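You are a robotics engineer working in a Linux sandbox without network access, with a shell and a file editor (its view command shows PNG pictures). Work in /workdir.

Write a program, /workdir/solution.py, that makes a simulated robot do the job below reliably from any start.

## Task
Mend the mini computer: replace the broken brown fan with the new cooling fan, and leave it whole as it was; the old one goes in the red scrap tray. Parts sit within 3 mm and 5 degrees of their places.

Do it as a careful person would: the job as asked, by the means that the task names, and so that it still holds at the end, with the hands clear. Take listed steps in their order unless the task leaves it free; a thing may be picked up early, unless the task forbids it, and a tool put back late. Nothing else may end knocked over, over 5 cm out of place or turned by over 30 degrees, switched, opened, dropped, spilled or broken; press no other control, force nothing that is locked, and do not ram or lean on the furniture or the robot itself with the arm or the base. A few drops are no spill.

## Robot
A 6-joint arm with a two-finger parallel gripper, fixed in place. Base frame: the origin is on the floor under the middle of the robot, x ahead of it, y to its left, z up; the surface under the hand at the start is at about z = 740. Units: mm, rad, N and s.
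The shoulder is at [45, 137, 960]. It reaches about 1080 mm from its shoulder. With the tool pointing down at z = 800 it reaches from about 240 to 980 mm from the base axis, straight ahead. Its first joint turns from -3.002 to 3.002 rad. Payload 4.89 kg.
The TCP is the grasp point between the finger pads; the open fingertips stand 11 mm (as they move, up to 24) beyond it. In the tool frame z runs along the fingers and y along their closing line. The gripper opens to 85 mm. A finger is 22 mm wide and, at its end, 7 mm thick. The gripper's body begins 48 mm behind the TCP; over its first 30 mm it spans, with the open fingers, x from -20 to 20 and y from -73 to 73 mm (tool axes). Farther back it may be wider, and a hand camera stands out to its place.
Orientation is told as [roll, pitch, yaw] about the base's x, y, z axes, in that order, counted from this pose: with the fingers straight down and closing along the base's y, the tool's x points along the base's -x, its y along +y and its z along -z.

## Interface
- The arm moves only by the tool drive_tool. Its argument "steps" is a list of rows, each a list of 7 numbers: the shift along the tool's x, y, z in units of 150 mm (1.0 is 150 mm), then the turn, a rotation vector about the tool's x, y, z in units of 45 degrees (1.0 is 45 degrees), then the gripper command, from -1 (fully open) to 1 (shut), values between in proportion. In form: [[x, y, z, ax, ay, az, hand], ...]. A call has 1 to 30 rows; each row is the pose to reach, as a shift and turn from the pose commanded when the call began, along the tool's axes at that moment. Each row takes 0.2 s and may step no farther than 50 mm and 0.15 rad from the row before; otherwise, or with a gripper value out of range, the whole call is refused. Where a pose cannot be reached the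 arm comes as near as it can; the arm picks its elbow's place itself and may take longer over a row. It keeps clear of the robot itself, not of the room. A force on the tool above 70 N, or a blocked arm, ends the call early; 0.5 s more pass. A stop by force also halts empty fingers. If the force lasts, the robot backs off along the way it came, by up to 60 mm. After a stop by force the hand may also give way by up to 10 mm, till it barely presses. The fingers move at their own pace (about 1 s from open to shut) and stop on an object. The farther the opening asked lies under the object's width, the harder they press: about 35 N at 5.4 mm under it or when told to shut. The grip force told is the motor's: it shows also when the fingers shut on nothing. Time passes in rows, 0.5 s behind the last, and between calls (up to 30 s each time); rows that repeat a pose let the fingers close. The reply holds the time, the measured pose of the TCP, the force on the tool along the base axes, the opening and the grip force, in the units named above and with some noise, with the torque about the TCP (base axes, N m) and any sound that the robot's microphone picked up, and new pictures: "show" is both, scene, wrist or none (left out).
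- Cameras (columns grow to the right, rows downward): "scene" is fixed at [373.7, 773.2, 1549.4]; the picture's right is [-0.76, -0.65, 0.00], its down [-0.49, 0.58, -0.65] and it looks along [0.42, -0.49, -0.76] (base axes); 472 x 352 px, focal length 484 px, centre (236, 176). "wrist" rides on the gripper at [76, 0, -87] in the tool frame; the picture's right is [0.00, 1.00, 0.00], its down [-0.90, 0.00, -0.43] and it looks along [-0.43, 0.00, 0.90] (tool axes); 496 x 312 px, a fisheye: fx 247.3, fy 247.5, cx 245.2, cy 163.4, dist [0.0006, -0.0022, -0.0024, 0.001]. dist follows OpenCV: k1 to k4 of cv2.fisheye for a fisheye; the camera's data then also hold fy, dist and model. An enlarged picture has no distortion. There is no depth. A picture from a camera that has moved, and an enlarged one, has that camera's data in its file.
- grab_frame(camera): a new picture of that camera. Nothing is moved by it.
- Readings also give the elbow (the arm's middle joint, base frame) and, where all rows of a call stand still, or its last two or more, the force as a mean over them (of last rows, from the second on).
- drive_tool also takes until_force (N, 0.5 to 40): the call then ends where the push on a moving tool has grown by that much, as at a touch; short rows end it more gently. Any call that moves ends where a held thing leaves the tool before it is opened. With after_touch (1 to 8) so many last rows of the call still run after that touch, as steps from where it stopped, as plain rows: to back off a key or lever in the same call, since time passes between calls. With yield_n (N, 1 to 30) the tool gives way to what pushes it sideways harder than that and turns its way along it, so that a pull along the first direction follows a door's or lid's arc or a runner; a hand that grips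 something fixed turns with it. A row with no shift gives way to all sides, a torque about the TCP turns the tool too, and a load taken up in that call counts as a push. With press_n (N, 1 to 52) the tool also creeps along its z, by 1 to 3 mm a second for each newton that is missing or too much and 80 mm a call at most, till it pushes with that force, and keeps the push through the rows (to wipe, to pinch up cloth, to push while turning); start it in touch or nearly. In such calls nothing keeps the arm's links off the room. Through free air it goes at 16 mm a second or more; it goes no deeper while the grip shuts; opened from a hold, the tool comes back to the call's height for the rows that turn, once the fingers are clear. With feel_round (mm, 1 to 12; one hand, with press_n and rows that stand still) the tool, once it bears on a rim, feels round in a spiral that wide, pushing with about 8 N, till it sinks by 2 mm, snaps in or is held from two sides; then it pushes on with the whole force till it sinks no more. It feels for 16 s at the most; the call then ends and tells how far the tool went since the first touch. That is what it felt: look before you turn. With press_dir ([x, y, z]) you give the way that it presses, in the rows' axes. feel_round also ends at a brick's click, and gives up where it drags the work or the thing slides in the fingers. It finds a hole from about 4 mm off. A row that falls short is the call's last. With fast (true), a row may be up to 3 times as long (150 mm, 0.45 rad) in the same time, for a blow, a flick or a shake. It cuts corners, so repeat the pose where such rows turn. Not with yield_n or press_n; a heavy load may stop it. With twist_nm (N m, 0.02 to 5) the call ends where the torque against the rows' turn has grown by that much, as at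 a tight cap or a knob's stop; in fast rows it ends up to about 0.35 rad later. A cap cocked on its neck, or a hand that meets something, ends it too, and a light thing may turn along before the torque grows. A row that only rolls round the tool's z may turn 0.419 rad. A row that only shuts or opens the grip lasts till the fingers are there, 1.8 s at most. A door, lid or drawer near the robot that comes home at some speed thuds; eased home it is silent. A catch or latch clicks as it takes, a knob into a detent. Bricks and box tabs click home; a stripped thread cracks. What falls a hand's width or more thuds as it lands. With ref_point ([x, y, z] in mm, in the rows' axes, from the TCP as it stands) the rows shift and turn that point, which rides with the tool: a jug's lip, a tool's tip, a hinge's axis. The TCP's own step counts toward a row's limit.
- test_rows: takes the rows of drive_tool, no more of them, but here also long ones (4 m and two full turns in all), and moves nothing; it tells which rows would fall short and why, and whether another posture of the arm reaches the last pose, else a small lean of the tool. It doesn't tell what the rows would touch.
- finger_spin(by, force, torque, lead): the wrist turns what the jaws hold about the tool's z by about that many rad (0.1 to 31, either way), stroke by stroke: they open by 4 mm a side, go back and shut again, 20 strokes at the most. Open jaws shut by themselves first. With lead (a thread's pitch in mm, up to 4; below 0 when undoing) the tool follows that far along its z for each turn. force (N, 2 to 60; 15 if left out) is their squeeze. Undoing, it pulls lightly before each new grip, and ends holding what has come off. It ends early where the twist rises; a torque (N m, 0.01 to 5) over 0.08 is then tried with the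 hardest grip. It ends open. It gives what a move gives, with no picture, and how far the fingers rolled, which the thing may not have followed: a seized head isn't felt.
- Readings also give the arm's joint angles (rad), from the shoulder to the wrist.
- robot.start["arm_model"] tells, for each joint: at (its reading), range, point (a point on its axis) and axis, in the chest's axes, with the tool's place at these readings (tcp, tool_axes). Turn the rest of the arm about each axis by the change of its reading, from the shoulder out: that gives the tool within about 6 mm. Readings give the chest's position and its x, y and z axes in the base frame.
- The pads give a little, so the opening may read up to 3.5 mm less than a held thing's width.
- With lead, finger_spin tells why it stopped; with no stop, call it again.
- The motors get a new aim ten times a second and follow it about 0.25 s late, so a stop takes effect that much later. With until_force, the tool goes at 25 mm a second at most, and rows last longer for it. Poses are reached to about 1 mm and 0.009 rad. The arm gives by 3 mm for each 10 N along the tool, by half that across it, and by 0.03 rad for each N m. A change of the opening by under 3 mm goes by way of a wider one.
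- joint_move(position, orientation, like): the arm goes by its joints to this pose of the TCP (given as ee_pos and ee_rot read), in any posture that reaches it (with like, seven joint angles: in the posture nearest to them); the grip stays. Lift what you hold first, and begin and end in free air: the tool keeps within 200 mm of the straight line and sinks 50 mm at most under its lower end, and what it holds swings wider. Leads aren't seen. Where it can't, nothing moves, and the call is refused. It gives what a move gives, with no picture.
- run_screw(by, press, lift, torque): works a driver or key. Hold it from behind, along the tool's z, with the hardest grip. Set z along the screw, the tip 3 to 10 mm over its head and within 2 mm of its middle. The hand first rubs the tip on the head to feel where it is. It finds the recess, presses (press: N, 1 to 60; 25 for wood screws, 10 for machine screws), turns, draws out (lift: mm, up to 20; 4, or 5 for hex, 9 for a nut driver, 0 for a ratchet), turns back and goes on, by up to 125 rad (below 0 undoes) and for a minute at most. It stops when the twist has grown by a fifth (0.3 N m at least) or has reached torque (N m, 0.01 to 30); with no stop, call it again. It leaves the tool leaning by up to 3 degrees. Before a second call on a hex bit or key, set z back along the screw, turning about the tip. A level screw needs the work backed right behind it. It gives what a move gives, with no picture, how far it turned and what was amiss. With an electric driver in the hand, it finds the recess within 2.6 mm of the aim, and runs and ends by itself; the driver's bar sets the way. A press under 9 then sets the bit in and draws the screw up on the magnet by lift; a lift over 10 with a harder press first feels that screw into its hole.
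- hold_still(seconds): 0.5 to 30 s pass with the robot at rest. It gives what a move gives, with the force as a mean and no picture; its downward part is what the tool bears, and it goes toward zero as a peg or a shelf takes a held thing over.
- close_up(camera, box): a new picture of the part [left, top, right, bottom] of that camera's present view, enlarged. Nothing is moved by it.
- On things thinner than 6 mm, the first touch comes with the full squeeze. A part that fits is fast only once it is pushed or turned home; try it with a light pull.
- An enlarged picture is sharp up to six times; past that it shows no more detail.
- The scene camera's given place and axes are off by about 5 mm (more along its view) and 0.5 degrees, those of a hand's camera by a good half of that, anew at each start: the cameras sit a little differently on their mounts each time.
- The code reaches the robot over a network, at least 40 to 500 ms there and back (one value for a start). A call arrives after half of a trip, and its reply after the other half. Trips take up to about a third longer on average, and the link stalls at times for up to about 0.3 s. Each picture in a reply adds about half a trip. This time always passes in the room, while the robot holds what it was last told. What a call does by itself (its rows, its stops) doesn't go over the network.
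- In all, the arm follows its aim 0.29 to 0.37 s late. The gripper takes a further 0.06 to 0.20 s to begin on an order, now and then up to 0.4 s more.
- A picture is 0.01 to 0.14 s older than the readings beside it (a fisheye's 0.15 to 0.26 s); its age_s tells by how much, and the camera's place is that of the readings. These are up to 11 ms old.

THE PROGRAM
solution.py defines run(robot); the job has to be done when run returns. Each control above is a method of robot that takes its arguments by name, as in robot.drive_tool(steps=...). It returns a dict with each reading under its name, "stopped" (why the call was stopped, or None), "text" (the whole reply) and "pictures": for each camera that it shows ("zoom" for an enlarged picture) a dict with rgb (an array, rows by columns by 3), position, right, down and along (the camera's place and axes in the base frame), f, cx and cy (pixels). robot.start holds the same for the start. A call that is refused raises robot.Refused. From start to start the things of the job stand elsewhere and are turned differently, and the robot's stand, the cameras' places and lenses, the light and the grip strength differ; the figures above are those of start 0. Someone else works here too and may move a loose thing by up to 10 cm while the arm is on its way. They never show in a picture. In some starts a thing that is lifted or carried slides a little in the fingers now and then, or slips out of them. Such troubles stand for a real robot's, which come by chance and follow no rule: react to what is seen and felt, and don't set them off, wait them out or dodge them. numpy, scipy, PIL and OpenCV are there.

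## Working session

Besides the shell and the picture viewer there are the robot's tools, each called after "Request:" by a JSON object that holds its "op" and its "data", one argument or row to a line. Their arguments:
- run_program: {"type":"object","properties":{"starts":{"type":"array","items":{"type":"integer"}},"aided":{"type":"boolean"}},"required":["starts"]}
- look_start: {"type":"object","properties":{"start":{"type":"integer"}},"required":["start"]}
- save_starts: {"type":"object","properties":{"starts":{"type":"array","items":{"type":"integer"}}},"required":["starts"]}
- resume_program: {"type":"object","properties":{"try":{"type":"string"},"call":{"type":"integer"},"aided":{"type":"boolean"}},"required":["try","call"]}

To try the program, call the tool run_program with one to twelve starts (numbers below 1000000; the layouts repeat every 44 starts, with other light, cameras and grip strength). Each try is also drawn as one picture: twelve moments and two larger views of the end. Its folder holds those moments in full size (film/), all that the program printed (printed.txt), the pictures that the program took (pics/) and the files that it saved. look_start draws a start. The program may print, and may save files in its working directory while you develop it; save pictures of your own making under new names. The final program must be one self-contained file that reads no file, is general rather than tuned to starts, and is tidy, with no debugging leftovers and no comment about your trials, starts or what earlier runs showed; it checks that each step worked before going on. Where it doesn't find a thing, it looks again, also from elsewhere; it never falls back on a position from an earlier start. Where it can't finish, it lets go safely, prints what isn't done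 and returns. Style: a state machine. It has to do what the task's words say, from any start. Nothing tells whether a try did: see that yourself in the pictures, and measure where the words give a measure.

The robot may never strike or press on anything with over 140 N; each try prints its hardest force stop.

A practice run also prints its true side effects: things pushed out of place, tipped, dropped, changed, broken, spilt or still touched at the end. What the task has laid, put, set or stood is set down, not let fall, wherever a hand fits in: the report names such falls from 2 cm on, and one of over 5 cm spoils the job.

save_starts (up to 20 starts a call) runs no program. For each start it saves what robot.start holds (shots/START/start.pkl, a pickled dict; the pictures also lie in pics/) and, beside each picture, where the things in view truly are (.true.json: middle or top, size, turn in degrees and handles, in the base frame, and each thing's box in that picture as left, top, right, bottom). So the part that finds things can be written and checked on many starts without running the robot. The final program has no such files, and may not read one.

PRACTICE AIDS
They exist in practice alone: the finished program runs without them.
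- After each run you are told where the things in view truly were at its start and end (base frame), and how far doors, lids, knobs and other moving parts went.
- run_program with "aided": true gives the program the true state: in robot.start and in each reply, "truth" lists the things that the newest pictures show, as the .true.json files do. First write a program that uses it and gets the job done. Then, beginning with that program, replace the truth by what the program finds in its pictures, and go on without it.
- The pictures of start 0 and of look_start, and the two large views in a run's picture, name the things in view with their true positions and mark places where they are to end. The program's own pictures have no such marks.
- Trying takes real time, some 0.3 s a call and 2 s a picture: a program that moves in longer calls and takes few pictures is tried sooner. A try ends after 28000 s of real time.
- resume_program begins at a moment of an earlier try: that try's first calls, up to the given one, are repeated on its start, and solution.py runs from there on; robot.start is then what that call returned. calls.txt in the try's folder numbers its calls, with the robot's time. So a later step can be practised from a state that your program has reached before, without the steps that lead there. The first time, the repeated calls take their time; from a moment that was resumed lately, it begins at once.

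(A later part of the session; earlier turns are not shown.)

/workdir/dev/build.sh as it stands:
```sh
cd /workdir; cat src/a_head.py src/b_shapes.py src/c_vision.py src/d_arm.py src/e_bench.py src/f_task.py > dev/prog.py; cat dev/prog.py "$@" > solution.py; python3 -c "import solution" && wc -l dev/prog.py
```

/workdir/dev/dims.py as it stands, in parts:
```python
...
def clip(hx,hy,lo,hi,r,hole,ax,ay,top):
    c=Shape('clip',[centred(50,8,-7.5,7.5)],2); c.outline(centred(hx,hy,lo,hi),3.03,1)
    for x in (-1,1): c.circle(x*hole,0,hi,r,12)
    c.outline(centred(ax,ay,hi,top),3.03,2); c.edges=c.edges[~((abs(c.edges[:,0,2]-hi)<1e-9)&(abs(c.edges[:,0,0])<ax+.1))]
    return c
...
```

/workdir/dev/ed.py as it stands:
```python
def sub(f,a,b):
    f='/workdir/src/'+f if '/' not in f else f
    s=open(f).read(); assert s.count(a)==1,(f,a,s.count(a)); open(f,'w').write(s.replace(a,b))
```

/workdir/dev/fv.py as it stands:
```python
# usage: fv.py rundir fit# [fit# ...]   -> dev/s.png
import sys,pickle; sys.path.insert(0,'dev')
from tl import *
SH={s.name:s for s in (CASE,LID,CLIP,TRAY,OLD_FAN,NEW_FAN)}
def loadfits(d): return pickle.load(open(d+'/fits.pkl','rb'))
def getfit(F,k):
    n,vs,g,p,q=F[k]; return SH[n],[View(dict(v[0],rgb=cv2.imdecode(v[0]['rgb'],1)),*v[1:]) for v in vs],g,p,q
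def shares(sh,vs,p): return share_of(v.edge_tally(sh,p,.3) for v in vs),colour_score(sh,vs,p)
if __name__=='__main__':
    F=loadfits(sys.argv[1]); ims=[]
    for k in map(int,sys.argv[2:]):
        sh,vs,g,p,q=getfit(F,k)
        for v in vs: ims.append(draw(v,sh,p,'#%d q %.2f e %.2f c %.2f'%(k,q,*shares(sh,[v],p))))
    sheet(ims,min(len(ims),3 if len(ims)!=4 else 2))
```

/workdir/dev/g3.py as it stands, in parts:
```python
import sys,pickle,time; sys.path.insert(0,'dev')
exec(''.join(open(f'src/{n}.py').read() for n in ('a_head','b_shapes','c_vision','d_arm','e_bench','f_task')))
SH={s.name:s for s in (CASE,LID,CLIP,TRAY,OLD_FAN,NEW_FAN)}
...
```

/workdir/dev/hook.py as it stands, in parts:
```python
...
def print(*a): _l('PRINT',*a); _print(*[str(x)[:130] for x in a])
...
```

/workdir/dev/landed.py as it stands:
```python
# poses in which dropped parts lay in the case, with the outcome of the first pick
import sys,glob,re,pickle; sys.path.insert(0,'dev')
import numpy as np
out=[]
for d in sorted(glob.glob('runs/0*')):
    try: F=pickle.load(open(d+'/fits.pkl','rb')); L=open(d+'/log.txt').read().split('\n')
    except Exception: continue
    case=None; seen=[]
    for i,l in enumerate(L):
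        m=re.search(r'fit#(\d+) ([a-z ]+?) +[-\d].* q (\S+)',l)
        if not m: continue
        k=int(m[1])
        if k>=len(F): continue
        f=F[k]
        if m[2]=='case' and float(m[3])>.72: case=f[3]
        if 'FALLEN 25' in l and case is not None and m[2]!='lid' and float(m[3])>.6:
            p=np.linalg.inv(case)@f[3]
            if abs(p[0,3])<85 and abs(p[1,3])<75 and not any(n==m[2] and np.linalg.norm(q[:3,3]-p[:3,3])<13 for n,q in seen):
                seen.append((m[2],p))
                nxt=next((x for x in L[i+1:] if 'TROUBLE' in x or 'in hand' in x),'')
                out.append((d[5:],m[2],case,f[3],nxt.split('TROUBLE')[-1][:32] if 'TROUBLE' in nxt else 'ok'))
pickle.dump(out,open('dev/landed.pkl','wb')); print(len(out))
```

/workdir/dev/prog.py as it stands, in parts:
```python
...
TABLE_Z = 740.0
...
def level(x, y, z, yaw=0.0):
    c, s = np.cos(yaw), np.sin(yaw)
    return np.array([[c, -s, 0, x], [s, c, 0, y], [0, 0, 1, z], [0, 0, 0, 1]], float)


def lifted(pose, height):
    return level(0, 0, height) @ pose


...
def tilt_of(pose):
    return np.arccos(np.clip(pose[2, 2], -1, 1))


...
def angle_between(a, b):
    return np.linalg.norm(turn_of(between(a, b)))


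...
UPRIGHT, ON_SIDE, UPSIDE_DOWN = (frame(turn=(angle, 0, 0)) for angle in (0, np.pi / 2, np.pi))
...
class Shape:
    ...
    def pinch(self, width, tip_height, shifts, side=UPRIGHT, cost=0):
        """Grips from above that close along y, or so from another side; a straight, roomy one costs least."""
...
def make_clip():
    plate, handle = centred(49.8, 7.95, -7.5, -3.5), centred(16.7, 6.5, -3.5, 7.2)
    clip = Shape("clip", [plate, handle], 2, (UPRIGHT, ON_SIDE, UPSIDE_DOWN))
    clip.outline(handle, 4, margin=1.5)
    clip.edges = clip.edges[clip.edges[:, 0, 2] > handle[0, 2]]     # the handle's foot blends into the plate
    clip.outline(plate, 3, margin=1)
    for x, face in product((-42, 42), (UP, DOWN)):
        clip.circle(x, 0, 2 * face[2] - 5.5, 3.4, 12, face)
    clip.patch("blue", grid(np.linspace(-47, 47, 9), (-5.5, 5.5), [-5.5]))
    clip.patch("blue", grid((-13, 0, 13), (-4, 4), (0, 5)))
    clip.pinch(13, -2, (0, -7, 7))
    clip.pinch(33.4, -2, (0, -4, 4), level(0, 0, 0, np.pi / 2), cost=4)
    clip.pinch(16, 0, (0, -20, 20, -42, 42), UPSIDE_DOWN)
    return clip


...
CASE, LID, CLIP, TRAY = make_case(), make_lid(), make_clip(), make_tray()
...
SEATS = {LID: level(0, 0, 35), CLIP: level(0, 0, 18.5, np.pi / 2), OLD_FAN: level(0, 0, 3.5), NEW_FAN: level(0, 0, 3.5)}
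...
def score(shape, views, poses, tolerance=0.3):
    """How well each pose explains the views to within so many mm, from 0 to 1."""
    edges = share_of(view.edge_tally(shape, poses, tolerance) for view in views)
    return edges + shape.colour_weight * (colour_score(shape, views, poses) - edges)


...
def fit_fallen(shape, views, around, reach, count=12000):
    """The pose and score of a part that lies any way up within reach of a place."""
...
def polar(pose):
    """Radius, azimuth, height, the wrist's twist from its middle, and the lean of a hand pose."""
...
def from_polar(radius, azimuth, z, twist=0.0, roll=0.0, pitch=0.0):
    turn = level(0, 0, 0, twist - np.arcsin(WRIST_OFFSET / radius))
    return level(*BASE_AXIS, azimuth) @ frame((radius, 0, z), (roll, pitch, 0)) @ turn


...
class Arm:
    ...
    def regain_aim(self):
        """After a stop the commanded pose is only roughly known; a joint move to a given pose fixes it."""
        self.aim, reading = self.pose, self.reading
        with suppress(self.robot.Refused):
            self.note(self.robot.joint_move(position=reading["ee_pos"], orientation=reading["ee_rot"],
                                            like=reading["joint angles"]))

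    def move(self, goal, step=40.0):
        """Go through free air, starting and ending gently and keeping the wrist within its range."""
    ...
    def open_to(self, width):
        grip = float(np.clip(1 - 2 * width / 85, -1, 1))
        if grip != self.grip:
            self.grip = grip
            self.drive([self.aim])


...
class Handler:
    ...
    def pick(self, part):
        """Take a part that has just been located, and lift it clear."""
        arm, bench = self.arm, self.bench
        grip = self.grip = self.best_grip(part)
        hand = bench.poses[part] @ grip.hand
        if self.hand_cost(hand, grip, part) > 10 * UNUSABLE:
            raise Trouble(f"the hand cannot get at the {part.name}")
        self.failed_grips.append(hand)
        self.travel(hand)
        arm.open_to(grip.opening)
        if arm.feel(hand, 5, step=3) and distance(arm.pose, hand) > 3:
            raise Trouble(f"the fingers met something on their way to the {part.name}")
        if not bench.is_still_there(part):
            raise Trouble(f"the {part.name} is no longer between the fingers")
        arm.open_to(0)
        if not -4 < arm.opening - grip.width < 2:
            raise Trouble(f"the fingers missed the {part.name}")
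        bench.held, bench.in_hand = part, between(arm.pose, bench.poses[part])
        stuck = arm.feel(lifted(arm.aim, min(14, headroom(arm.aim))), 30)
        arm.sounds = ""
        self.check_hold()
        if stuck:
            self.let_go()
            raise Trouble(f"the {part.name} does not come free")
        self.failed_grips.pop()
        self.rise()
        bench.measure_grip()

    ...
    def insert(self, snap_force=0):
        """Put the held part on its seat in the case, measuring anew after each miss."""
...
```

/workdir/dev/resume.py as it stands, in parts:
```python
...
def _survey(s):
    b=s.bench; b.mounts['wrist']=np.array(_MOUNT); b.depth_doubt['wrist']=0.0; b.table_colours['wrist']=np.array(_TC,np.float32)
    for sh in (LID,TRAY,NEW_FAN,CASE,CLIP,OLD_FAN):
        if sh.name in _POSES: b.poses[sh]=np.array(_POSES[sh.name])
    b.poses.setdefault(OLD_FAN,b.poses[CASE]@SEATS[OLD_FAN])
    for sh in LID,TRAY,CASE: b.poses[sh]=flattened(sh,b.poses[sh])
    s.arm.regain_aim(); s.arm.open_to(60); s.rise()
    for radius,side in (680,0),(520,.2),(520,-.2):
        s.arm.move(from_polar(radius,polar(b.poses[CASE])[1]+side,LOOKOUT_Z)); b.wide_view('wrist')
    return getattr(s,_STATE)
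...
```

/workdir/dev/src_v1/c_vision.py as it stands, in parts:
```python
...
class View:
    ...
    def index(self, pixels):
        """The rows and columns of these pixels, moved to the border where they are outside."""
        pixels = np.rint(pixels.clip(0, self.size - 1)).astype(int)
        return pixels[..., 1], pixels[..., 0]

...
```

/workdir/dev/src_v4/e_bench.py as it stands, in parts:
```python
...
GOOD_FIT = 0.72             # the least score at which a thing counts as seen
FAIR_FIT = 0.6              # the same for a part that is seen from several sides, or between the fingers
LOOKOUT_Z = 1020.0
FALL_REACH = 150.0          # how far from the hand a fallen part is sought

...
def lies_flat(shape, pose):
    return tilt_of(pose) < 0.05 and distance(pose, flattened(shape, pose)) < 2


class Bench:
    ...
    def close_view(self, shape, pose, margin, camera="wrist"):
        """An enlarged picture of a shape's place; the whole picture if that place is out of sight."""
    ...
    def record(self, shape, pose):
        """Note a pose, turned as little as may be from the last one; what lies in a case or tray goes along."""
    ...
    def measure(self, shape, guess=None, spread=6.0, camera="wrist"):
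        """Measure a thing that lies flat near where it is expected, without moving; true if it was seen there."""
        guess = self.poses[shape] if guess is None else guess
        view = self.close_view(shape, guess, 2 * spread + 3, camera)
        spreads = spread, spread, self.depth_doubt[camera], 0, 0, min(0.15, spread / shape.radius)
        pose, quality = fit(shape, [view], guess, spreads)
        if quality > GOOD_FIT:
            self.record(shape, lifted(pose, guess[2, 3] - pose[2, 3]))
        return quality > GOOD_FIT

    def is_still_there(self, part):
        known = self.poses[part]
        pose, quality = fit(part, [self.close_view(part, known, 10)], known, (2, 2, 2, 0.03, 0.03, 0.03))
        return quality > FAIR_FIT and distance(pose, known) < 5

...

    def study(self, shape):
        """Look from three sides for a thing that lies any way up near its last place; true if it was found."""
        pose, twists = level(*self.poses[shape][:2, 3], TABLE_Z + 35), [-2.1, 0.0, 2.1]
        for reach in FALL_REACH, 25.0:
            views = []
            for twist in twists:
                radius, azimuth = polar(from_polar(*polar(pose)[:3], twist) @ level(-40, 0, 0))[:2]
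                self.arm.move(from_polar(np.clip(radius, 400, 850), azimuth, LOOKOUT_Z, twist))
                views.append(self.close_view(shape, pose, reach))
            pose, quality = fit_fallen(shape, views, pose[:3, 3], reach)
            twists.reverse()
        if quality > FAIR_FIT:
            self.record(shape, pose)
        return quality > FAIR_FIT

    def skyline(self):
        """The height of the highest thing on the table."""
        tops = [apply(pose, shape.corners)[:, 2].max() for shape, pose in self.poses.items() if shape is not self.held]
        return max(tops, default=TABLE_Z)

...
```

View /workdir/dev/s1.png

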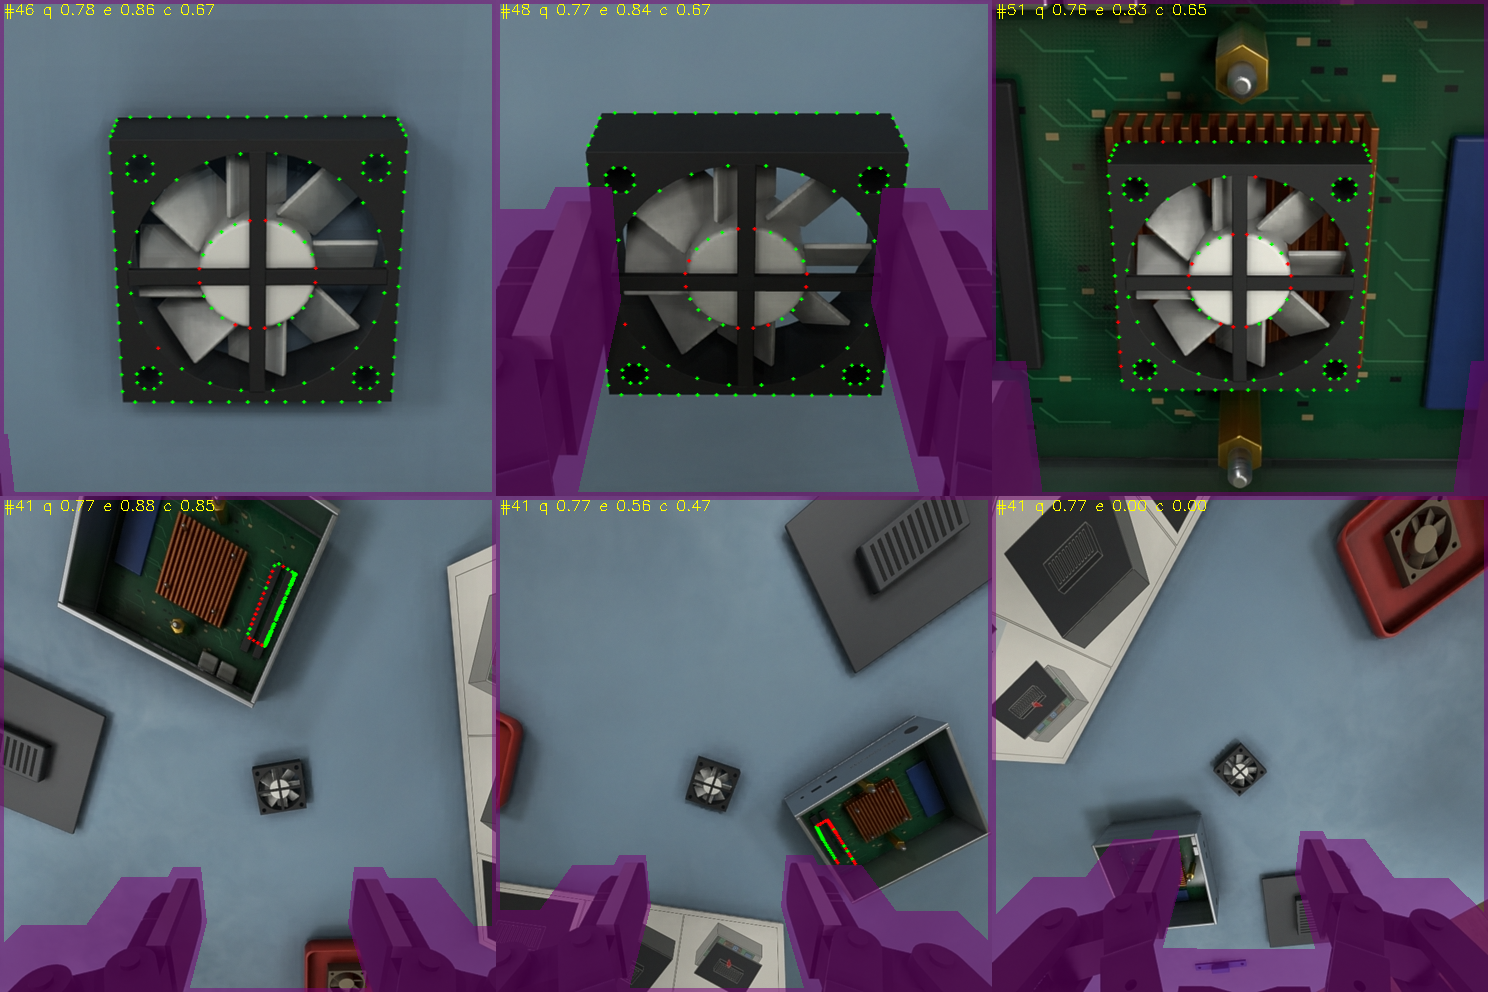

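View /workdir/dev/s.png

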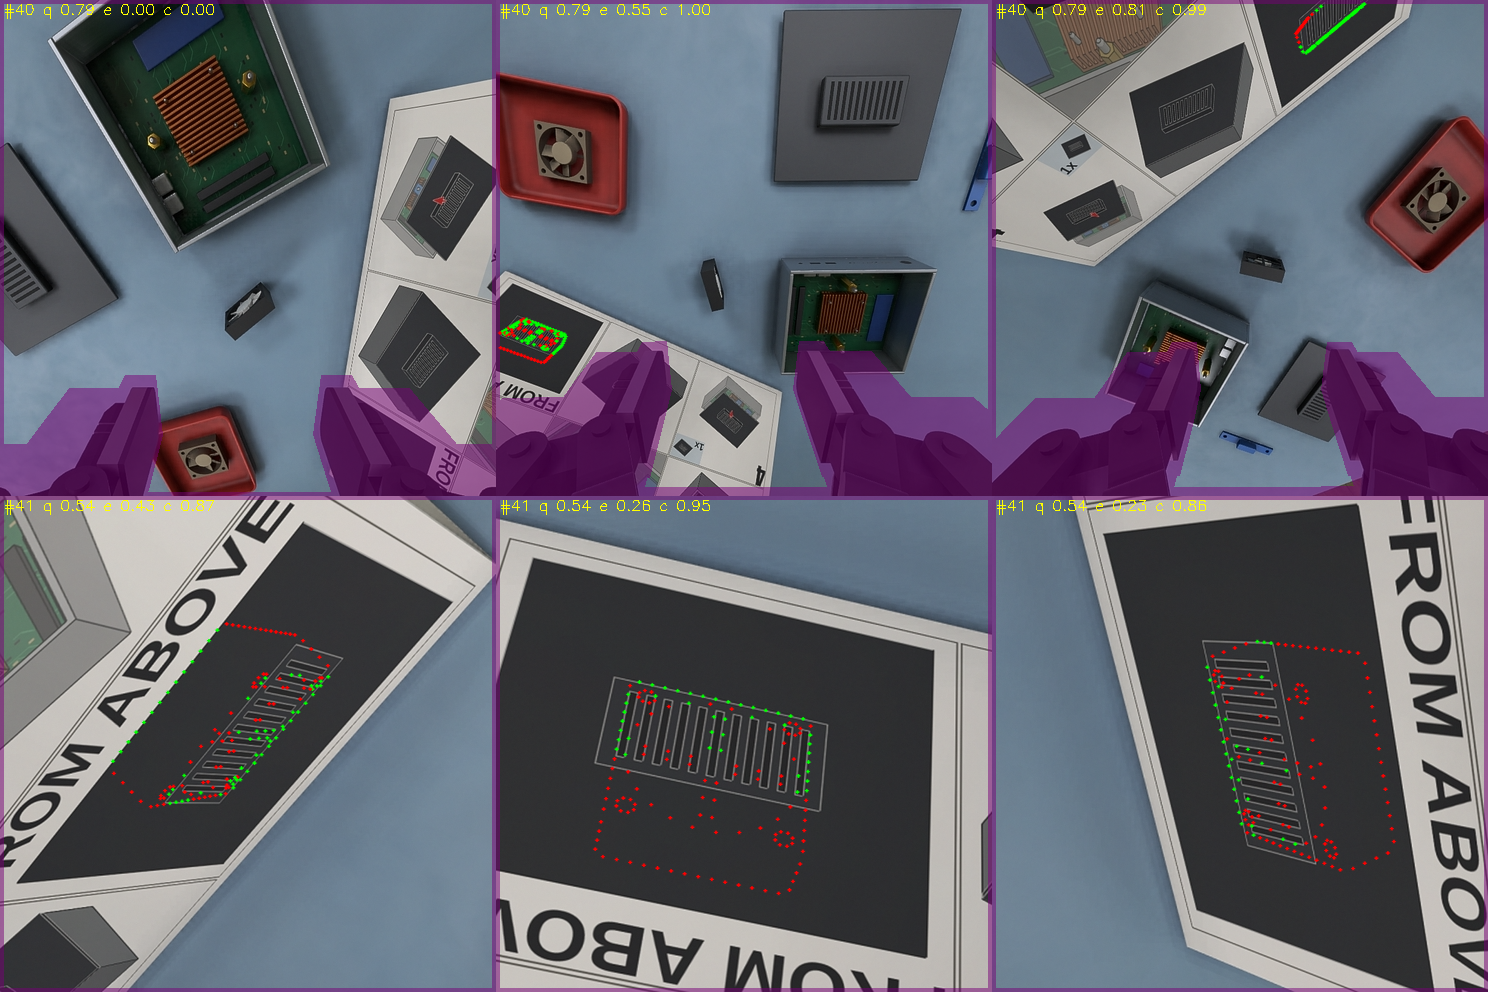

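```bash
cd /workdir && cat > dev/flip.py <<'E'
import sys,glob,pickle; sys.path.insert(0,'dev')
from fv import *
from multiprocessing import Pool
def one(d):
    out=[]
    try: F=loadfits(d)
    except Exception: return out
    for k in range(len(F)):
        if F[k][0] in ('clip','old fan','new fan') and F[k][4]>.72 and len(F[k][1])==1 and tilt_of(F[k][3])<1e-4:
            sh,vs,g,p,q=getfit(F,k)
            s=[float(score(sh,vs,p@a)) for a in sh.attitudes]
            out.append((sh.name,'scene' if vs[0].camera[2,3]>1400 else 'wrist',s[0]-max(s[1:]),d[5:],k,np.round(s,2)))
    return out
if __name__=='__main__':
    R=sum(Pool(4).map(one,sorted(glob.glob('runs/02[1-5]_*')+glob.glob('runs/030_*'))),[])
    for n in ('clip','old fan','new fan'):
        for c in ('scene','wrist'):
            r=sorted([x for x in R if x[:2]==(n,c)],key=lambda x:x[2])
            if r:
                print(n,c,len(r),'median margin %.2f'%r[len(r)//2][2])
                for x in r[:7]: print('    %.2f'%x[2],*x[3:])
E
nproc; time python3 dev/flip.py; python3 dev/landed.py; python3 dev/g3.py
```

```text
2
clip wrist 233 median margin 0.31
    0.24 025_start36 16 [0.84 0.59 0.6 ]
    0.24 023_start124 18 [0.84 0.56 0.59]
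    0.24 030_start22 51 [0.83 0.59 0.34]
    0.25 023_start126 34 [0.87 0.62 0.47]
    0.26 023_start126 20 [0.87 0.61 0.46]
    0.26 023_start132 16 [0.84 0.58 0.59]
    0.26 022_start120 41 [0.85 0.59 0.55]
old fan wrist 177 median margin 0.10
    -0.03 030_start28 30 [0.93 0.35 0.96]
    -0.02 030_start28 31 [0.93 0.25 0.95]
    -0.02 030_start28 65 [0.87 0.2  0.9 ]
    -0.02 025_start29 61 [0.87 0.49 0.89]
    -0.02 025_start29 37 [0.86 0.48 0.88]
    -0.02 030_start28 40 [0.87 0.21 0.89]
    -0.01 025_start39 59 [0.87 0.43 0.88]
new fan scene 29 median margin 0.20
    0.19 030_start37 2 [0.9  0.19 0.71]
    0.19 023_start124 4 [0.82 0.22 0.63]
    0.19 025_start29 2 [0.92 0.32 0.72]
    0.19 030_start43 2 [0.87 0.14 0.68]
    0.19 021_start106 3 [0.93 0.09 0.73]
    0.19 030_start17 2 [0.88 0.28 0.69]
    0.19 023_start126 2 [0.89 0.07 0.7 ]
new fan wrist 188 median margin 0.23
    -0.15 030_start43 46 [0.78 0.09 0.94]
    -0.15 030_start43 51 [0.76 0.23 0.91]
    -0.13 030_start43 43 [0.78 0.24 0.91]
    0.08 030_start22 7 [0.96 0.18 0.88]
    0.11 021_start110 7 [0.89 0.28 0.78]
    0.17 025_start11 59 [0.86 0.25 0.69]
    0.18 022_start117 9 [0.93 0.19 0.75]
59
017_start20  old fan [ 13 -68  37] yaw  -78 tilt   0 | crowd   0 w 50.0 o 66 lean  0 rel   0 cost  0.0 0.3s ok
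017_start20  clip    [-40  -6  -9] yaw  -91 tilt  84 | crowd   0 w 33.4 o 49 lean  9 rel  75 cost 12.7 0.1s ok
017_start24  clip    [18 -2 18] yaw   90 tilt   2 | crowd   0 w 13.0 o 29 lean  2 rel   0 cost  0.0 0.2s ok
017_start24  new fan [ 77 -42  37] yaw -168 tilt   0 | crowd   0 w 50.0 o 66 lean  0 rel   0 cost  0.0 0.5s ok
017_start25  clip    [-18 -29  28] yaw   90 tilt  13 | crowd   0 w 13.0 o 29 lean  3 rel  15 cost  1.6 0.2s ok
017_start25  new fan [39 -6  2] yaw   11 tilt 158 | crowd   0 w 50.0 o 66 lean 23 rel 135 cost 14.1 0.7s ok
017_start25  new fan [ 50 -24  -2] yaw   90 tilt  12 | crowd  63 w 50.0 o 66 lean 19 rel  15 cost  1.6 0.7s ok
017_start26  clip    [ 12 -67  36] yaw  161 tilt   4 | crowd   0 w 13.0 o 29 lean  4 rel   0 cost  0.0 0.2s ok
017_start26  clip    [ 22 -37   7] yaw  156 tilt  51 | crowd   1 w 33.4 o 40 lean 21 rel  60 cost 15.6 0.2s ok
018_start30  clip    [-65  -9  -8] yaw  -90 tilt   0 | crowd   0 w 33.4 o 49 lean 15 rel  15 cost  6.4 0.3s ok
018_start30  clip    [-16  -5  18] yaw  -90 tilt   0 | crowd   0 w 33.4 o 49 lean  0 rel   0 cost  4.8 0.2s ok
018_start31  old fan [ 79 -55  36] yaw  -93 tilt   0 | crowd   0 w 50.0 o 66 lean  0 rel   0 cost  2.4 0.3s ok
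018_start31  clip    [18 16 17] yaw -170 tilt  97 | crowd   0 w 33.4 o 49 lean 37 rel  60 cost 11.1 0.1s ok
018_start32  old fan [38 -5  2] yaw    8 tilt  23 | crowd   0 w 50.0 o 66 lean  8 rel  15 cost  1.6 0.4s ok
018_start32  new fan [37 -1  3] yaw   90 tilt  25 | crowd   0 w 50.0 o 66 lean 25 rel   0 cost  0.0 0.7s ok
018_start33  old fan [0 1 3] yaw   89 tilt   0 | crowd   0 w 50.0 o 66 lean  0 rel   0 cost  0.0 0.4s ok
018_start33  old fan [50  6 -2] yaw  180 tilt  13 | crowd   0 w 50.0 o 66 lean  2 rel  15 cost  1.6 0.4s ok
018_start34  new fan [45 21  2] yaw  -87 tilt  21 | crowd  24 w 50.0 o 66 lean  9 rel  30 cost  6.9 0.7s ok
018_start35  old fan [ 52 -11   4] yaw  -90 tilt  40 | crowd   0 w 50.0 o 57 lean 25 rel  15 cost  6.1 0.4s ok
018_start37  clip    [ -9 -18  18] yaw -127 tilt   5 | crowd   0 w 13.0 o 29 lean  5 rel   0 cost  1.4 0.2s ok
018_start39  new fan [6 3 8] yaw  180 tilt  13 | crowd   0 w 50.0 o 66 lean  2 rel  15 cost  4.0 0.6s ok
018_start40  clip    [  8 -42  31] yaw   90 tilt  15 | crowd   0 w 13.0 o 29 lean 15 rel   0 cost  0.0 0.2s ok
018_start43  clip    [-37  -9   1] yaw   88 tilt  11 | crowd   0 w 33.4 o 49 lean  4 rel  15 cost  6.4 0.2s ok
025_start11  clip    [-57 -36  19] yaw   94 tilt  34 | crowd   1 w 13.0 o 20 lean  5 rel  30 cost  9.0 0.2s ok
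025_start14  old fan [ 4 -8  9] yaw -177 tilt  13 | crowd   0 w 50.0 o 66 lean 13 rel   0 cost  0.0 0.4s ok
025_start14  old fan [ 48 -49   8] yaw  180 tilt  67 | crowd  18 w 50.0 o 66 lean 22 rel  45 cost  8.5 0.3s ok
025_start14  new fan [0 1 3] yaw   90 tilt   0 | crowd   0 w 50.0 o 66 lean  0 rel   0 cost  0.0 0.6s ok
025_start19  clip    [ 0  0 19] yaw  -91 tilt   1 | crowd   0 w 13.0 o 29 lean  1 rel   0 cost  0.0 0.2s  the held thing left the tool
025_start19  clip    [ 26 -34  18] yaw -116 tilt  34 | crowd   0 w 13.0 o 29 lean 15 rel  30 cost  3.1 0.2s ok
025_start2   new fan [ 58 -50  36] yaw   71 tilt   0 | crowd   1 w 50.0 o 66 lean  0 rel   0 cost  0.0 0.5s ok
025_start2   clip    [-58  -2  -9] yaw  -90 tilt   0 | crowd   0 w 33.4 o 49 lean  0 rel   0 cost  4.0 0.3s  the clip is no longer between t
025_start2   clip    [-42   0  -9] yaw   91 tilt  19 | crowd   0 w 33.4 o 49 lean  4 rel  15 cost  6.4 0.3s ok
025_start23  clip    [52  0 -7] yaw  -91 tilt  98 | crowd   6 w 33.4 o 49 lean  8 rel  90 cost 14.2 0.1s ok
025_start23  old fan [-1  2  2] yaw   91 tilt   0 | crowd   0 w 50.0 o 66 lean  0 rel   0 cost  0.0 0.4s ok
025_start29  new fan [-10   5   7] yaw -117 tilt  12 | crowd   4 w 50.0 o 66 lean 19 rel  15 cost  1.6 0.7s ok
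025_start31  old fan [ 31 -24   4] yaw  -91 tilt  41 | crowd  16 w 50.0 o 57 lean  5 rel  45 cost 13.0 0.5s  the fingers met something on th
025_start34  new fan [40 19  6] yaw  -90 tilt  90 | crowd   0 w 50.0 o 66 lean  0 rel  90 cost 13.2 0.3s ok
025_start34  new fan [64 13 11] yaw  -96 tilt  90 | crowd   0 w 50.0 o 66 lean  0 rel  90 cost 11.8 0.4s ok
025_start36  clip    [ 0  0 20] yaw  -91 tilt   0 | crowd   0 w 13.0 o 29 lean  0 rel   0 cost  0.0 0.2s ok
025_start39  new fan [8 0 8] yaw  -96 tilt  14 | crowd   0 w 50.0 o 66 lean  2 rel  15 cost  5.4 0.7s ok
025_start5   clip    [ 40  -3 -12] yaw  128 tilt 179 | crowd  36 w 16.0 o 23 lean 15 rel 165 cost 30.2 0.3s  the fingers met something on th
025_start5   clip    [38  6 -1] yaw  -84 tilt   9 | crowd   0 w 33.4 o 49 lean  6 rel  15 cost  6.4 0.2s  the fingers missed the clip
025_start5   clip    [ 40  16 -12] yaw  136 tilt 180 | crowd  58 w 16.0 o 23 lean 15 rel 165 cost 25.8 0.3s ok
025_start8   clip    [ 15 -36  29] yaw   89 tilt  14 | crowd   0 w 13.0 o 29 lean 14 rel   0 cost  0.0 0.2s ok
025_start8   new fan [32 14  6] yaw -154 tilt 157 | crowd   2 w 50.0 o 66 lean 20 rel 150 cost 15.7 0.7s ok
030_start10  clip    [-60 -36  20] yaw  -91 tilt  34 | crowd   6 w 13.0 o 29 lean 11 rel  45 cost  6.1 0.1s  the fingers met something on th
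030_start10  new fan [0 1 3] yaw   91 tilt   2 | crowd   1 w 50.0 o 66 lean 15 rel  15 cost  1.6 0.6s ok
030_start14  clip    [ 0  1 19] yaw   90 tilt   1 | crowd   0 w 13.0 o 29 lean  1 rel   0 cost  0.0 0.2s ok
030_start17  new fan [ 35 -16   4] yaw  -78 tilt 153 | crowd   4 w 50.0 o 57 lean  3 rel 150 cost 22.6 0.6s ok
030_start22  new fan [-3 16 14] yaw   90 tilt  29 | crowd   0 w 50.0 o 66 lean 29 rel   0 cost  0.0 0.7s ok
030_start24  old fan [ 47 -35  -3] yaw   -6 tilt  12 | crowd 100 w 50.0 o 66 lean 19 rel  15 cost  5.4 0.4s  the fingers missed the old fan
030_start28  new fan [-1  0  2] yaw  180 tilt   1 | crowd   5 w 50.0 o 66 lean  1 rel   0 cost  0.0 0.7s ok
030_start37  clip    [-47 -11  -9] yaw  -71 tilt  97 | crowd  26 w 33.4 o 49 lean  7 rel  90 cost 14.2 0.1s  the part slipped out of the fin
030_start37  clip    [-49  12  -9] yaw  113 tilt  98 | crowd  94 w 33.4 o 49 lean  8 rel  90 cost 14.2 0.1s  the fingers met something on th
030_start43  new fan [ 42 -26   4] yaw   65 tilt 159 | crowd  32 w 50.0 o 66 lean  8 rel 165 cost 21.1 0.7s  the fingers met something on th
030_start43  clip    [-40 -10  -7] yaw  148 tilt 170 | crowd  74 w 16.0 o 23 lean 14 rel 165 cost 30.2 0.2s  the fingers missed the clip
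030_start6   old fan [30 24  4] yaw   -1 tilt  44 | crowd   0 w 50.0 o 57 lean  1 rel  45 cost 13.0 0.3s ok
030_start6   new fan [3 5 7] yaw  161 tilt  10 | crowd   0 w 50.0 o 66 lean 10 rel   0 cost  0.0 0.7s  the fingers missed the new fan
030_start6   clip    [ 0  0 19] yaw   90 tilt   1 | crowd   0 w 13.0 o 29 lean  1 rel   0 cost  0.0 0.2s ok
real	0m41.897s
user	1m15.561s
sys	0m4.829s
```

```bash
cd /workdir && cat dev/ed.py && cat > /tmp/e.py <<'E'
import sys; sys.path.insert(0,'dev')
from ed import sub
sub('e_bench', '''        if quality > GOOD_FIT:
            self.record(shape, lifted(pose, guess[2, 3] - pose[2, 3]))''','''        if quality > GOOD_FIT:
            pose = max((pose @ attitude for attitude in shape.attitudes), key=partial(score, shape, [view]))
            self.record(shape, lifted(pose, guess[2, 3] - pose[2, 3]))''')
sub('e_bench','''"""Measure a thing that lies flat near where it is expected, without moving; true if it was seen there."""''',
 '''"""Measure, without moving, a thing that lies flat near a guess, and which way up; true if it was seen."""''')
sub('e_bench','''FALL_REACH = 150.0          # how far from the hand a fallen part is sought''','''FALL_REACHES = 150.0, 50.0  # how far round its last place a fallen part is sought, in turn''')
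s=open('src/e_bench.py').read()
a=s.index('    def study(self, shape):'); b=s.index('    def skyline(self):')
s=s[:a]+'''    def look_round(self, shape, pose, reach):
        """The pose and score of a thing that lies any way up within reach of a place, seen from three sides."""
        views = []
        for twist in np.copysign(2.1, polar(self.arm.aim)[3]) * np.array([1, 0, -1]):
            radius, azimuth = polar(from_polar(*polar(pose)[:3], twist) @ level(-40, 0, 0))[:2]
            self.arm.move(from_polar(np.clip(radius, 400, 850), azimuth, LOOKOUT_Z, twist))
            views.append(self.close_view(shape, pose, reach))
        return fit_fallen(shape, views, pose[:3, 3], reach)

    def study(self, shape):
        """Look for a fallen thing round its last place, and then closely at the find; true if it was found."""
        last, best = level(*self.poses[shape][:2, 3], TABLE_Z + 35), FAIR_FIT
        for reach in FALL_REACHES:
            rough, _ = self.look_round(shape, last, reach)
            pose, quality = self.look_round(shape, rough, 25.0)
            if quality > best:
                best = quality
                self.record(shape, pose)
            if best > GOOD_FIT:
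                break
        return best > FAIR_FIT

'''+s[b:]
open('src/e_bench.py','w').write(s)
sub('f_task','''        if not bench.is_still_there(part):''','''        if lies_flat(part, bench.poses[part]) and not bench.is_still_there(part):''')
sub('b_shapes','''    clip.pinch(16, 0, (0, -20, 20, -42, 42), UPSIDE_DOWN)
''','''    clip.pinch(16, 0, (0, -20, 20, -42, 42), UPSIDE_DOWN)
    clip.pinch(14.7, -2, (0, -15, 15), ON_SIDE, cost=8)
''')
E
python3 /tmp/e.py; sh dev/build.sh; python3 dev/g3.py | grep clip | grep -v "crowd   0 w 13"
```

```text
def sub(f,a,b):
    f='/workdir/src/'+f if '/' not in f else f
    s=open(f).read(); assert s.count(a)==1,(f,a,s.count(a)); open(f,'w').write(s.replace(a,b))
1298 dev/prog.py
017_start20  clip    [-40  -6  -9] yaw  -91 tilt  84 | crowd   0 w 33.4 o 49 lean  9 rel  75 cost 12.7 0.1s ok
017_start26  clip    [ 22 -37   7] yaw  156 tilt  51 | crowd   1 w 33.4 o 40 lean 21 rel  60 cost 15.6 0.2s ok
018_start30  clip    [-65  -9  -8] yaw  -90 tilt   0 | crowd   0 w 33.4 o 49 lean 15 rel  15 cost  6.4 0.2s ok
018_start30  clip    [-16  -5  18] yaw  -90 tilt   0 | crowd   0 w 33.4 o 49 lean  0 rel   0 cost  4.8 0.2s ok
018_start31  clip    [18 16 17] yaw -170 tilt  97 | crowd   0 w 33.4 o 49 lean 37 rel  60 cost 11.1 0.1s ok
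018_start43  clip    [-37  -9   1] yaw   88 tilt  11 | crowd   0 w 33.4 o 49 lean  4 rel  15 cost  6.4 0.2s ok
025_start11  clip    [-57 -36  19] yaw   94 tilt  34 | crowd   1 w 13.0 o 20 lean  5 rel  30 cost  9.0 0.2s ok
025_start2   clip    [-58  -2  -9] yaw  -90 tilt   0 | crowd   0 w 33.4 o 49 lean  0 rel   0 cost  4.0 0.3s  the clip is no longer between t
025_start2   clip    [-42   0  -9] yaw   91 tilt  19 | crowd   0 w 33.4 o 49 lean  4 rel  15 cost  6.4 0.3s ok
025_start23  clip    [52  0 -7] yaw  -91 tilt  98 | crowd   6 w 33.4 o 49 lean  8 rel  90 cost 14.2 0.1s ok
025_start5   clip    [ 40  -3 -12] yaw  128 tilt 179 | crowd  36 w 16.0 o 23 lean 15 rel 165 cost 30.2 0.3s  the fingers met something on th
025_start5   clip    [38  6 -1] yaw  -84 tilt   9 | crowd   0 w 33.4 o 49 lean  6 rel  15 cost  6.4 0.2s  the fingers missed the clip
025_start5   clip    [ 40  16 -12] yaw  136 tilt 180 | crowd  58 w 16.0 o 23 lean 15 rel 165 cost 25.8 0.3s ok
030_start10  clip    [-60 -36  20] yaw  -91 tilt  34 | crowd   6 w 13.0 o 29 lean 11 rel  45 cost  6.1 0.1s  the fingers met something on th
030_start37  clip    [-47 -11  -9] yaw  -71 tilt  97 | crowd  26 w 33.4 o 49 lean  7 rel  90 cost 14.2 0.1s  the part slipped out of the fin
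030_start37  clip    [-49  12  -9] yaw  113 tilt  98 | crowd  94 w 33.4 o 49 lean  8 rel  90 cost 14.2 0.1s  the fingers met something on th
030_start43  clip    [-40 -10  -7] yaw  148 tilt 170 | crowd  74 w 16.0 o 23 lean 14 rel 165 cost 30.2 0.2s  the fingers missed the clipTraceback (most recent call last):
  File "/tmp/e.py", line 3, in <module>
    sub('e_bench', '''        if quality > GOOD_FIT:
    ~~~^^^^^^^^^^^^^^^^^^^^^^^^^^^^^^^^^^^^^^^^^^^^^
                self.record(shape, lifted(pose, guess[2, 3] - pose[2, 3]))''','''        if quality > GOOD_FIT:
                ^^^^^^^^^^^^^^^^^^^^^^^^^^^^^^^^^^^^^^^^^^^^^^^^^^^^^^^^^^^^^^^^^^^^^^^^^^^^^^^^^^^^^^^^^^^^^^^
                pose = max((pose @ attitude for attitude in shape.attitudes), key=partial(score, shape, [view]))
                ^^^^^^^^^^^^^^^^^^^^^^^^^^^^^^^^^^^^^^^^^^^^^^^^^^^^^^^^^^^^^^^^^^^^^^^^^^^^^^^^^^^^^^^^^^^^^^^^
                self.record(shape, lifted(pose, guess[2, 3] - pose[2, 3]))''')
                ^^^^^^^^^^^^^^^^^^^^^^^^^^^^^^^^^^^^^^^^^^^^^^^^^^^^^^^^^^^^^^
  File "/workdir/dev/ed.py", line 3, in sub
    s=open(f).read(); assert s.count(a)==1,(f,a,s.count(a)); open(f,'w').write(s.replace(a,b))
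      ~~~~^^^
FileNotFoundError: [Errno 2] No such file or directory: '/workdir/src/e_bench'
```

```bash
cd /workdir && sed -i "s/sub('e_bench'/sub('e_bench.py'/; s/sub('f_task'/sub('f_task.py'/; s/sub('b_shapes'/sub('b_shapes.py'/" /tmp/e.py && python3 /tmp/e.py && sh dev/build.sh && awk 'length>120' solution.py; diff -r src dev/src_v4 | grep -c '^[<>]'; python3 dev/g3.py | grep clip | grep -v "crowd   0 w 13"; grep -n "INDUCED\|TROUBLE" runs/030_start43/log.txt | head -8;  grep -n "INDUCED\|TROUBLE" runs/030_start37/log.txt | head -3
```

```text
1307 dev/prog.py
41
017_start20  clip    [-40  -6  -9] yaw  -91 tilt  84 | crowd   0 w 33.4 o 49 lean  9 rel  75 cost 12.7 0.2s ok
017_start26  clip    [ 22 -37   7] yaw  156 tilt  51 | crowd   1 w 33.4 o 40 lean 21 rel  60 cost 15.6 0.3s ok
018_start30  clip    [-65  -9  -8] yaw  -90 tilt   0 | crowd   0 w 33.4 o 49 lean 15 rel  15 cost  6.4 0.3s ok
018_start30  clip    [-16  -5  18] yaw  -90 tilt   0 | crowd   0 w 33.4 o 49 lean  0 rel   0 cost  4.8 0.2s ok
018_start31  clip    [18 16 17] yaw -170 tilt  97 | crowd   0 w 33.4 o 49 lean 37 rel  60 cost 11.1 0.1s ok
018_start43  clip    [-37  -9   1] yaw   88 tilt  11 | crowd   0 w 33.4 o 49 lean  4 rel  15 cost  6.4 0.2s ok
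025_start11  clip    [-57 -36  19] yaw   94 tilt  34 | crowd   1 w 13.0 o 20 lean  5 rel  30 cost  9.0 0.2s ok
025_start2   clip    [-58  -2  -9] yaw  -90 tilt   0 | crowd   0 w 33.4 o 49 lean  0 rel   0 cost  4.0 0.3s  the clip is no longer between t
025_start2   clip    [-42   0  -9] yaw   91 tilt  19 | crowd   0 w 33.4 o 49 lean  4 rel  15 cost  6.4 0.4s ok
025_start23  clip    [52  0 -7] yaw  -91 tilt  98 | crowd   6 w 33.4 o 49 lean  8 rel  90 cost 14.2 0.2s ok
025_start5   clip    [ 40  -3 -12] yaw  128 tilt 179 | crowd  36 w 16.0 o 23 lean 15 rel 165 cost 30.2 0.3s  the fingers met something on th
025_start5   clip    [38  6 -1] yaw  -84 tilt   9 | crowd   0 w 33.4 o 49 lean  6 rel  15 cost  6.4 0.3s  the fingers missed the clip
025_start5   clip    [ 40  16 -12] yaw  136 tilt 180 | crowd  58 w 16.0 o 23 lean 15 rel 165 cost 25.8 0.3s ok
030_start10  clip    [-60 -36  20] yaw  -91 tilt  34 | crowd   6 w 13.0 o 29 lean 11 rel  45 cost  6.1 0.2s  the fingers met something on th
030_start37  clip    [-47 -11  -9] yaw  -71 tilt  97 | crowd  26 w 33.4 o 49 lean  7 rel  90 cost 14.2 0.1s  the part slipped out of the fin
030_start37  clip    [-49  12  -9] yaw  113 tilt  98 | crowd  94 w 33.4 o 49 lean  8 rel  90 cost 14.2 0.1s  the fingers met something on th
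030_start43  clip    [-40 -10  -7] yaw  148 tilt 170 | crowd  74 w 16.0 o 23 lean 14 rel 165 cost 30.2 0.2s  the fingers missed the clip
158: 200.4 c92  INDUCED new fan 0.6 [ 11. -38.  53.]
160: 208.4 c95    TROUBLE the held thing left the tool
190: 291.1 c115   TROUBLE the fingers met something on their way to the new fan
229: 379.4 c139   TROUBLE the new fan hangs askew and has to be taken anew
283: 521.5 c175   TROUBLE the new fan is nowhere to be seen
339: 607.3 c204 INDUCED clip 0.08 [-2. -1. 54.]
341: 616.0 c207   TROUBLE the held thing left the tool
375: 695.1 c229   TROUBLE the fingers missed the clip
77:  78.2 c47  INDUCED clip 0.15 [-17. -20.  54.]
81:  83.7 c50    TROUBLE the held thing left the tool
118: 151.7 c71    TROUBLE the part slipped out of the fingers
```

```bash
cd /workdir && sed -i 's/    clip.pinch(14.7, -2, (0, -15, 15), ON_SIDE, cost=8)/    clip.pinch(4, 0, (-30, 30, -42, 42), level(0, 0, -5.5) @ ON_SIDE, cost=4)/' src/b_shapes.py && python3 dev/g3.py | grep clip | grep -v "crowd   0 w 13" | grep " w  4\|030_"; sed -i '/clip.pinch(4, 0/d' src/b_shapes.py; diff src/b_shapes.py dev/src_v4/b_shapes.py && echo "shapes unchanged"
```

```text
030_start10  clip    [-60 -36  20] yaw  -91 tilt  34 | crowd   6 w 13.0 o 29 lean 11 rel  45 cost  6.1 0.2s  the fingers met something on th
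030_start37  clip    [-47 -11  -9] yaw  -71 tilt  97 | crowd  26 w 33.4 o 49 lean  7 rel  90 cost 14.2 0.2s  the part slipped out of the fin
030_start37  clip    [-49  12  -9] yaw  113 tilt  98 | crowd  94 w 33.4 o 49 lean  8 rel  90 cost 14.2 0.1s  the fingers met something on th
030_start43  clip    [-40 -10  -7] yaw  148 tilt 170 | crowd  74 w 16.0 o 23 lean 14 rel 165 cost 30.2 0.3s  the fingers missed the clip
shapes unchanged
```

```bash
cd /workdir && python3 - <<'E'
s=open('dev/mkres.py').read()
s=s.replace("    s.arm.regain_aim(); s.arm.open_to(60)","    s.seats[LID]=[min((SEATS[LID]@a for a in LID.alike),key=lambda t:angle_between(b.poses[CASE]@t,b.poses[LID]))]\n    s.arm.regain_aim(); s.arm.open_to(60)")
open('dev/mkres.py','w').write(s)
E
python3 dev/mkres.py 030_start43 145 fit_new_fan && sh dev/build.sh dev/hook.py dev/resume.py
```

```text
1306 dev/prog.py
```

Request:
{"op": "resume_program", "data": {
  "try": "030_start43",
  "call": 145,
  "aided": true
}}

```text
start 43: the program ran to its end; ended at 1208 s after 214 calls; force stops 0; side effects: none; picture: runs/031_start43/film.png
truly, at the start (base frame, mm): mini computer case middle [769.0, 568.0, 770.0], turned -36.0 degrees; cooling fan middle [687.0, 357.0, 747.0], turned 80.0 degrees; vented lid middle [769.0, 568.0, 805.0], turned -36.0 degrees; red scrap tray top [843.0, 96.0, 744.0], turned -98.0 degrees
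truly, at the end (base frame, mm): mini computer case middle [768.0, 568.0, 770.0], turned -36.0 degrees; vented lid middle [768.0, 568.0, 805.0], turned -37.0 degrees; broken brown fan middle [844.0, 94.0, 751.0], turned -98.0 degrees; red scrap tray top [843.0, 96.0, 744.0], turned -98.0 degrees; red scrap tray middle [843.0, 96.0, 752.0], turned -98.0 degrees
Trouble with the step to fit the new fan: the new fan hangs askew and has to be taken anew
Trouble with the step to fit the new fan: the new fan hangs askew and has to be taken anew
Trouble with the step to fit the new fan: stopped in row 7: the held thing left the tool; the commanded pose is now the measured o
Trouble with the step to fit the new fan: the new fan is no longer between the fingers
Done: the new fan is in, the computer is closed and the old fan is in the tray.
```

```bash
cd /workdir && grep -n "TRUTH cooling\|TROUBLE\|fit#.*new fan\|lower ->" runs/031_start43/log.txt | cut -c1-150 | head -90
```

```text
2: 397.6 c1           TRUTH cooling fan [801.0, 379.0, 747.0] 89.0 180
21: 438.2 c15     fit#0 new fan   799.8  378.3  747.9 yaw   89.1 tilt  0.9 q 0.73 FALLEN 150.0 15s
28: 470.0 c21     fit#1 new fan   800.0  378.6  748.0 yaw -149.8 tilt 178.3 q 0.69 FALLEN 25.0 15s
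35: 501.2 c27     fit#2 new fan   800.0  378.7  747.9 yaw   53.3 tilt 179.5 q 0.84 FALLEN 50.0 15s
42: 532.1 c33     fit#3 new fan   799.7  378.9  748.2 yaw  -71.2 tilt 178.8 q 0.71 FALLEN 25.0 17s
49: 567.5 c38          TRUTH cooling fan [801.0, 378.0, 748.0] 89.0 180
51: 569.9 c39          TRUTH cooling fan [799.0, 379.0, 762.0] 89.0 180
53: 572.5 c40          TRUTH cooling fan [800.0, 379.0, 823.0] 89.0 180
55: 574.9 c41     fit#4 new fan   799.2  378.7  822.5 yaw  -47.8 tilt 179.9 q 0.91 e0.86 6d
58: 574.9 c41    TROUBLE the new fan hangs askew and has to be taken anew
62: 574.9 c42          TRUTH cooling fan [700.0, 239.0, 842.0] 0.0 98
64: 582.4 c43     fit#5 new fan   699.2  239.1  841.9 yaw   90.9 tilt 98.2 q 0.92 e0.90 6d
66: 582.4 c44          TRUTH cooling fan [701.0, 317.0, 766.0] 0.0 98
68: 590.0 c44    lower -> -0.2
70: 590.0 c45          TRUTH cooling fan [701.0, 313.0, 765.0] 0.0 90
85: 618.2 c56     fit#6 new fan   564.1  459.6  778.1 yaw  -53.3 tilt 111.7 q 0.62 FALLEN 150.0 17s
92: 652.0 c62     fit#7 new fan   554.5  470.4  770.7 yaw  -32.7 tilt 109.7 q 0.55 FALLEN 25.0 16s
99: 685.2 c68     fit#8 new fan   699.5  311.9  762.5 yaw   90.4 tilt 89.9 q 0.68 FALLEN 50.0 15s
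106: 716.0 c74     fit#9 new fan   700.4  313.0  764.7 yaw  -89.6 tilt 89.8 q 0.71 FALLEN 25.0 16s
113: 753.8 c79          TRUTH cooling fan [701.0, 311.0, 778.0] 0.0 90
115: 756.4 c80          TRUTH cooling fan [701.0, 312.0, 842.0] 0.0 90
117: 759.0 c81     fit#10 new fan   700.5  307.7  841.9 yaw   90.8 tilt 100.2 q 0.54 e0.69 6d
120: 759.0 c81    TROUBLE the new fan hangs askew and has to be taken anew
124: 759.0 c82          TRUTH cooling fan [623.0, 311.0, 826.0] -90.0 4
126: 766.7 c83     fit#11 new fan   622.0  310.9  825.5 yaw   -0.6 tilt  4.0 q 0.75 e0.76 6d
128: 766.7 c84          TRUTH cooling fan [682.0, 311.0, 749.0] -90.0 3
130: 774.5 c84    lower -> -0.6
132: 774.5 c85          TRUTH cooling fan [682.0, 311.0, 747.0] -90.0 0
147: 804.8 c96     fit#12 new fan   680.8  310.4  748.2 yaw   89.9 tilt  1.5 q 0.81 FALLEN 150.0 17s
154: 837.6 c102    fit#13 new fan   681.3  310.7  747.4 yaw   89.8 tilt  0.5 q 0.73 FALLEN 25.0 17s
158: 869.0 c105    fit#14 new fan   680.9  310.5  747.3 yaw   -0.2 tilt  0.2 q 0.94 e0.93 6d
160: 872.6 c107         TRUTH cooling fan [683.0, 312.0, 761.0] -90.0 0
162: 875.1 c108         TRUTH cooling fan [684.0, 311.0, 747.0] -90.0 0
164: 878.8 c109   TROUBLE stopped in row 7: the held thing left the tool; the commanded pose is now the measured one
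180: 905.3 c119    fit#15 new fan   682.7  310.9  748.7 yaw  -90.3 tilt  1.7 q 0.81 FALLEN 150.0 16s
187: 936.6 c125    fit#16 new fan   683.1  311.3  747.2 yaw   89.5 tilt  0.4 q 0.71 FALLEN 25.0 16s
194: 968.7 c131    fit#17 new fan   682.7  311.2  748.4 yaw   89.5 tilt  1.1 q 0.76 FALLEN 50.0 13s
201: 997.2 c137    fit#18 new fan   682.4  311.1  748.1 yaw  179.5 tilt  0.1 q 0.71 FALLEN 25.0 17s
204:1021.0 c139         TRUTH cooling fan [749.0, 279.0, 747.0] -90.0 0
206:1027.9 c140    fit#19 new fan   683.2  312.0  748.0 yaw   -0.4 tilt  0.3 q 0.02 e0.03 6d
207:1027.9 c140   TROUBLE the new fan is no longer between the fingers
216:1040.7 c145    fit#20 new fan   683.1  311.3  747.5 yaw   -0.5 tilt  0.0 q 0.00 e0.00 
220:1046.5 c148    fit#21 new fan   748.4  277.4  747.5 yaw   -0.7 tilt  0.0 q 0.92 e0.89 
222:1053.0 c150    fit#22 new fan   748.2  278.6  747.5 yaw   -0.6 tilt  0.0 q 0.91 e0.90 
225:1061.5 c152    fit#23 new fan   748.5  278.8  747.2 yaw   -0.7 tilt  0.3 q 0.94 e0.94 6d
226:1061.5 c153         TRUTH cooling fan [749.0, 278.0, 747.0] -91.0 0
228:1065.1 c154         TRUTH cooling fan [749.0, 279.0, 761.0] -91.0 0
230:1067.7 c155         TRUTH cooling fan [748.0, 279.0, 823.0] -91.0 0
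232:1070.2 c156    fit#24 new fan   747.1  278.7  823.2 yaw   -1.0 tilt  0.3 q 0.94 e0.91 6d
235:1070.2 c157         TRUTH cooling fan [768.0, 569.0, 825.0] -36.0 0
238:1076.7 c159    fit#26 new fan   766.9  568.7  824.5 yaw   53.4 tilt  0.1 q 0.94 e0.90 6d
240:1076.7 c160         TRUTH cooling fan [768.0, 567.0, 788.0] -36.0 0
242:1083.5 c161         TRUTH cooling fan [769.0, 568.0, 773.0] -36.0 0
244:1087.9 c161   lower -> 0.1
246:1087.9 c162         TRUTH cooling fan [768.0, 568.0, 773.0] -36.0 0
252:1095.9 c166    fit#27 new fan   767.4  567.2  773.5 yaw   53.5 tilt  0.0 q 0.92 e0.88 
279:1132.9 c180   lower -> 0.6
281:1136.5 c181   lower -> 0.6
315:1180.9 c200   lower -> 1.3
320:1184.7 c201   lower -> -0.0
```

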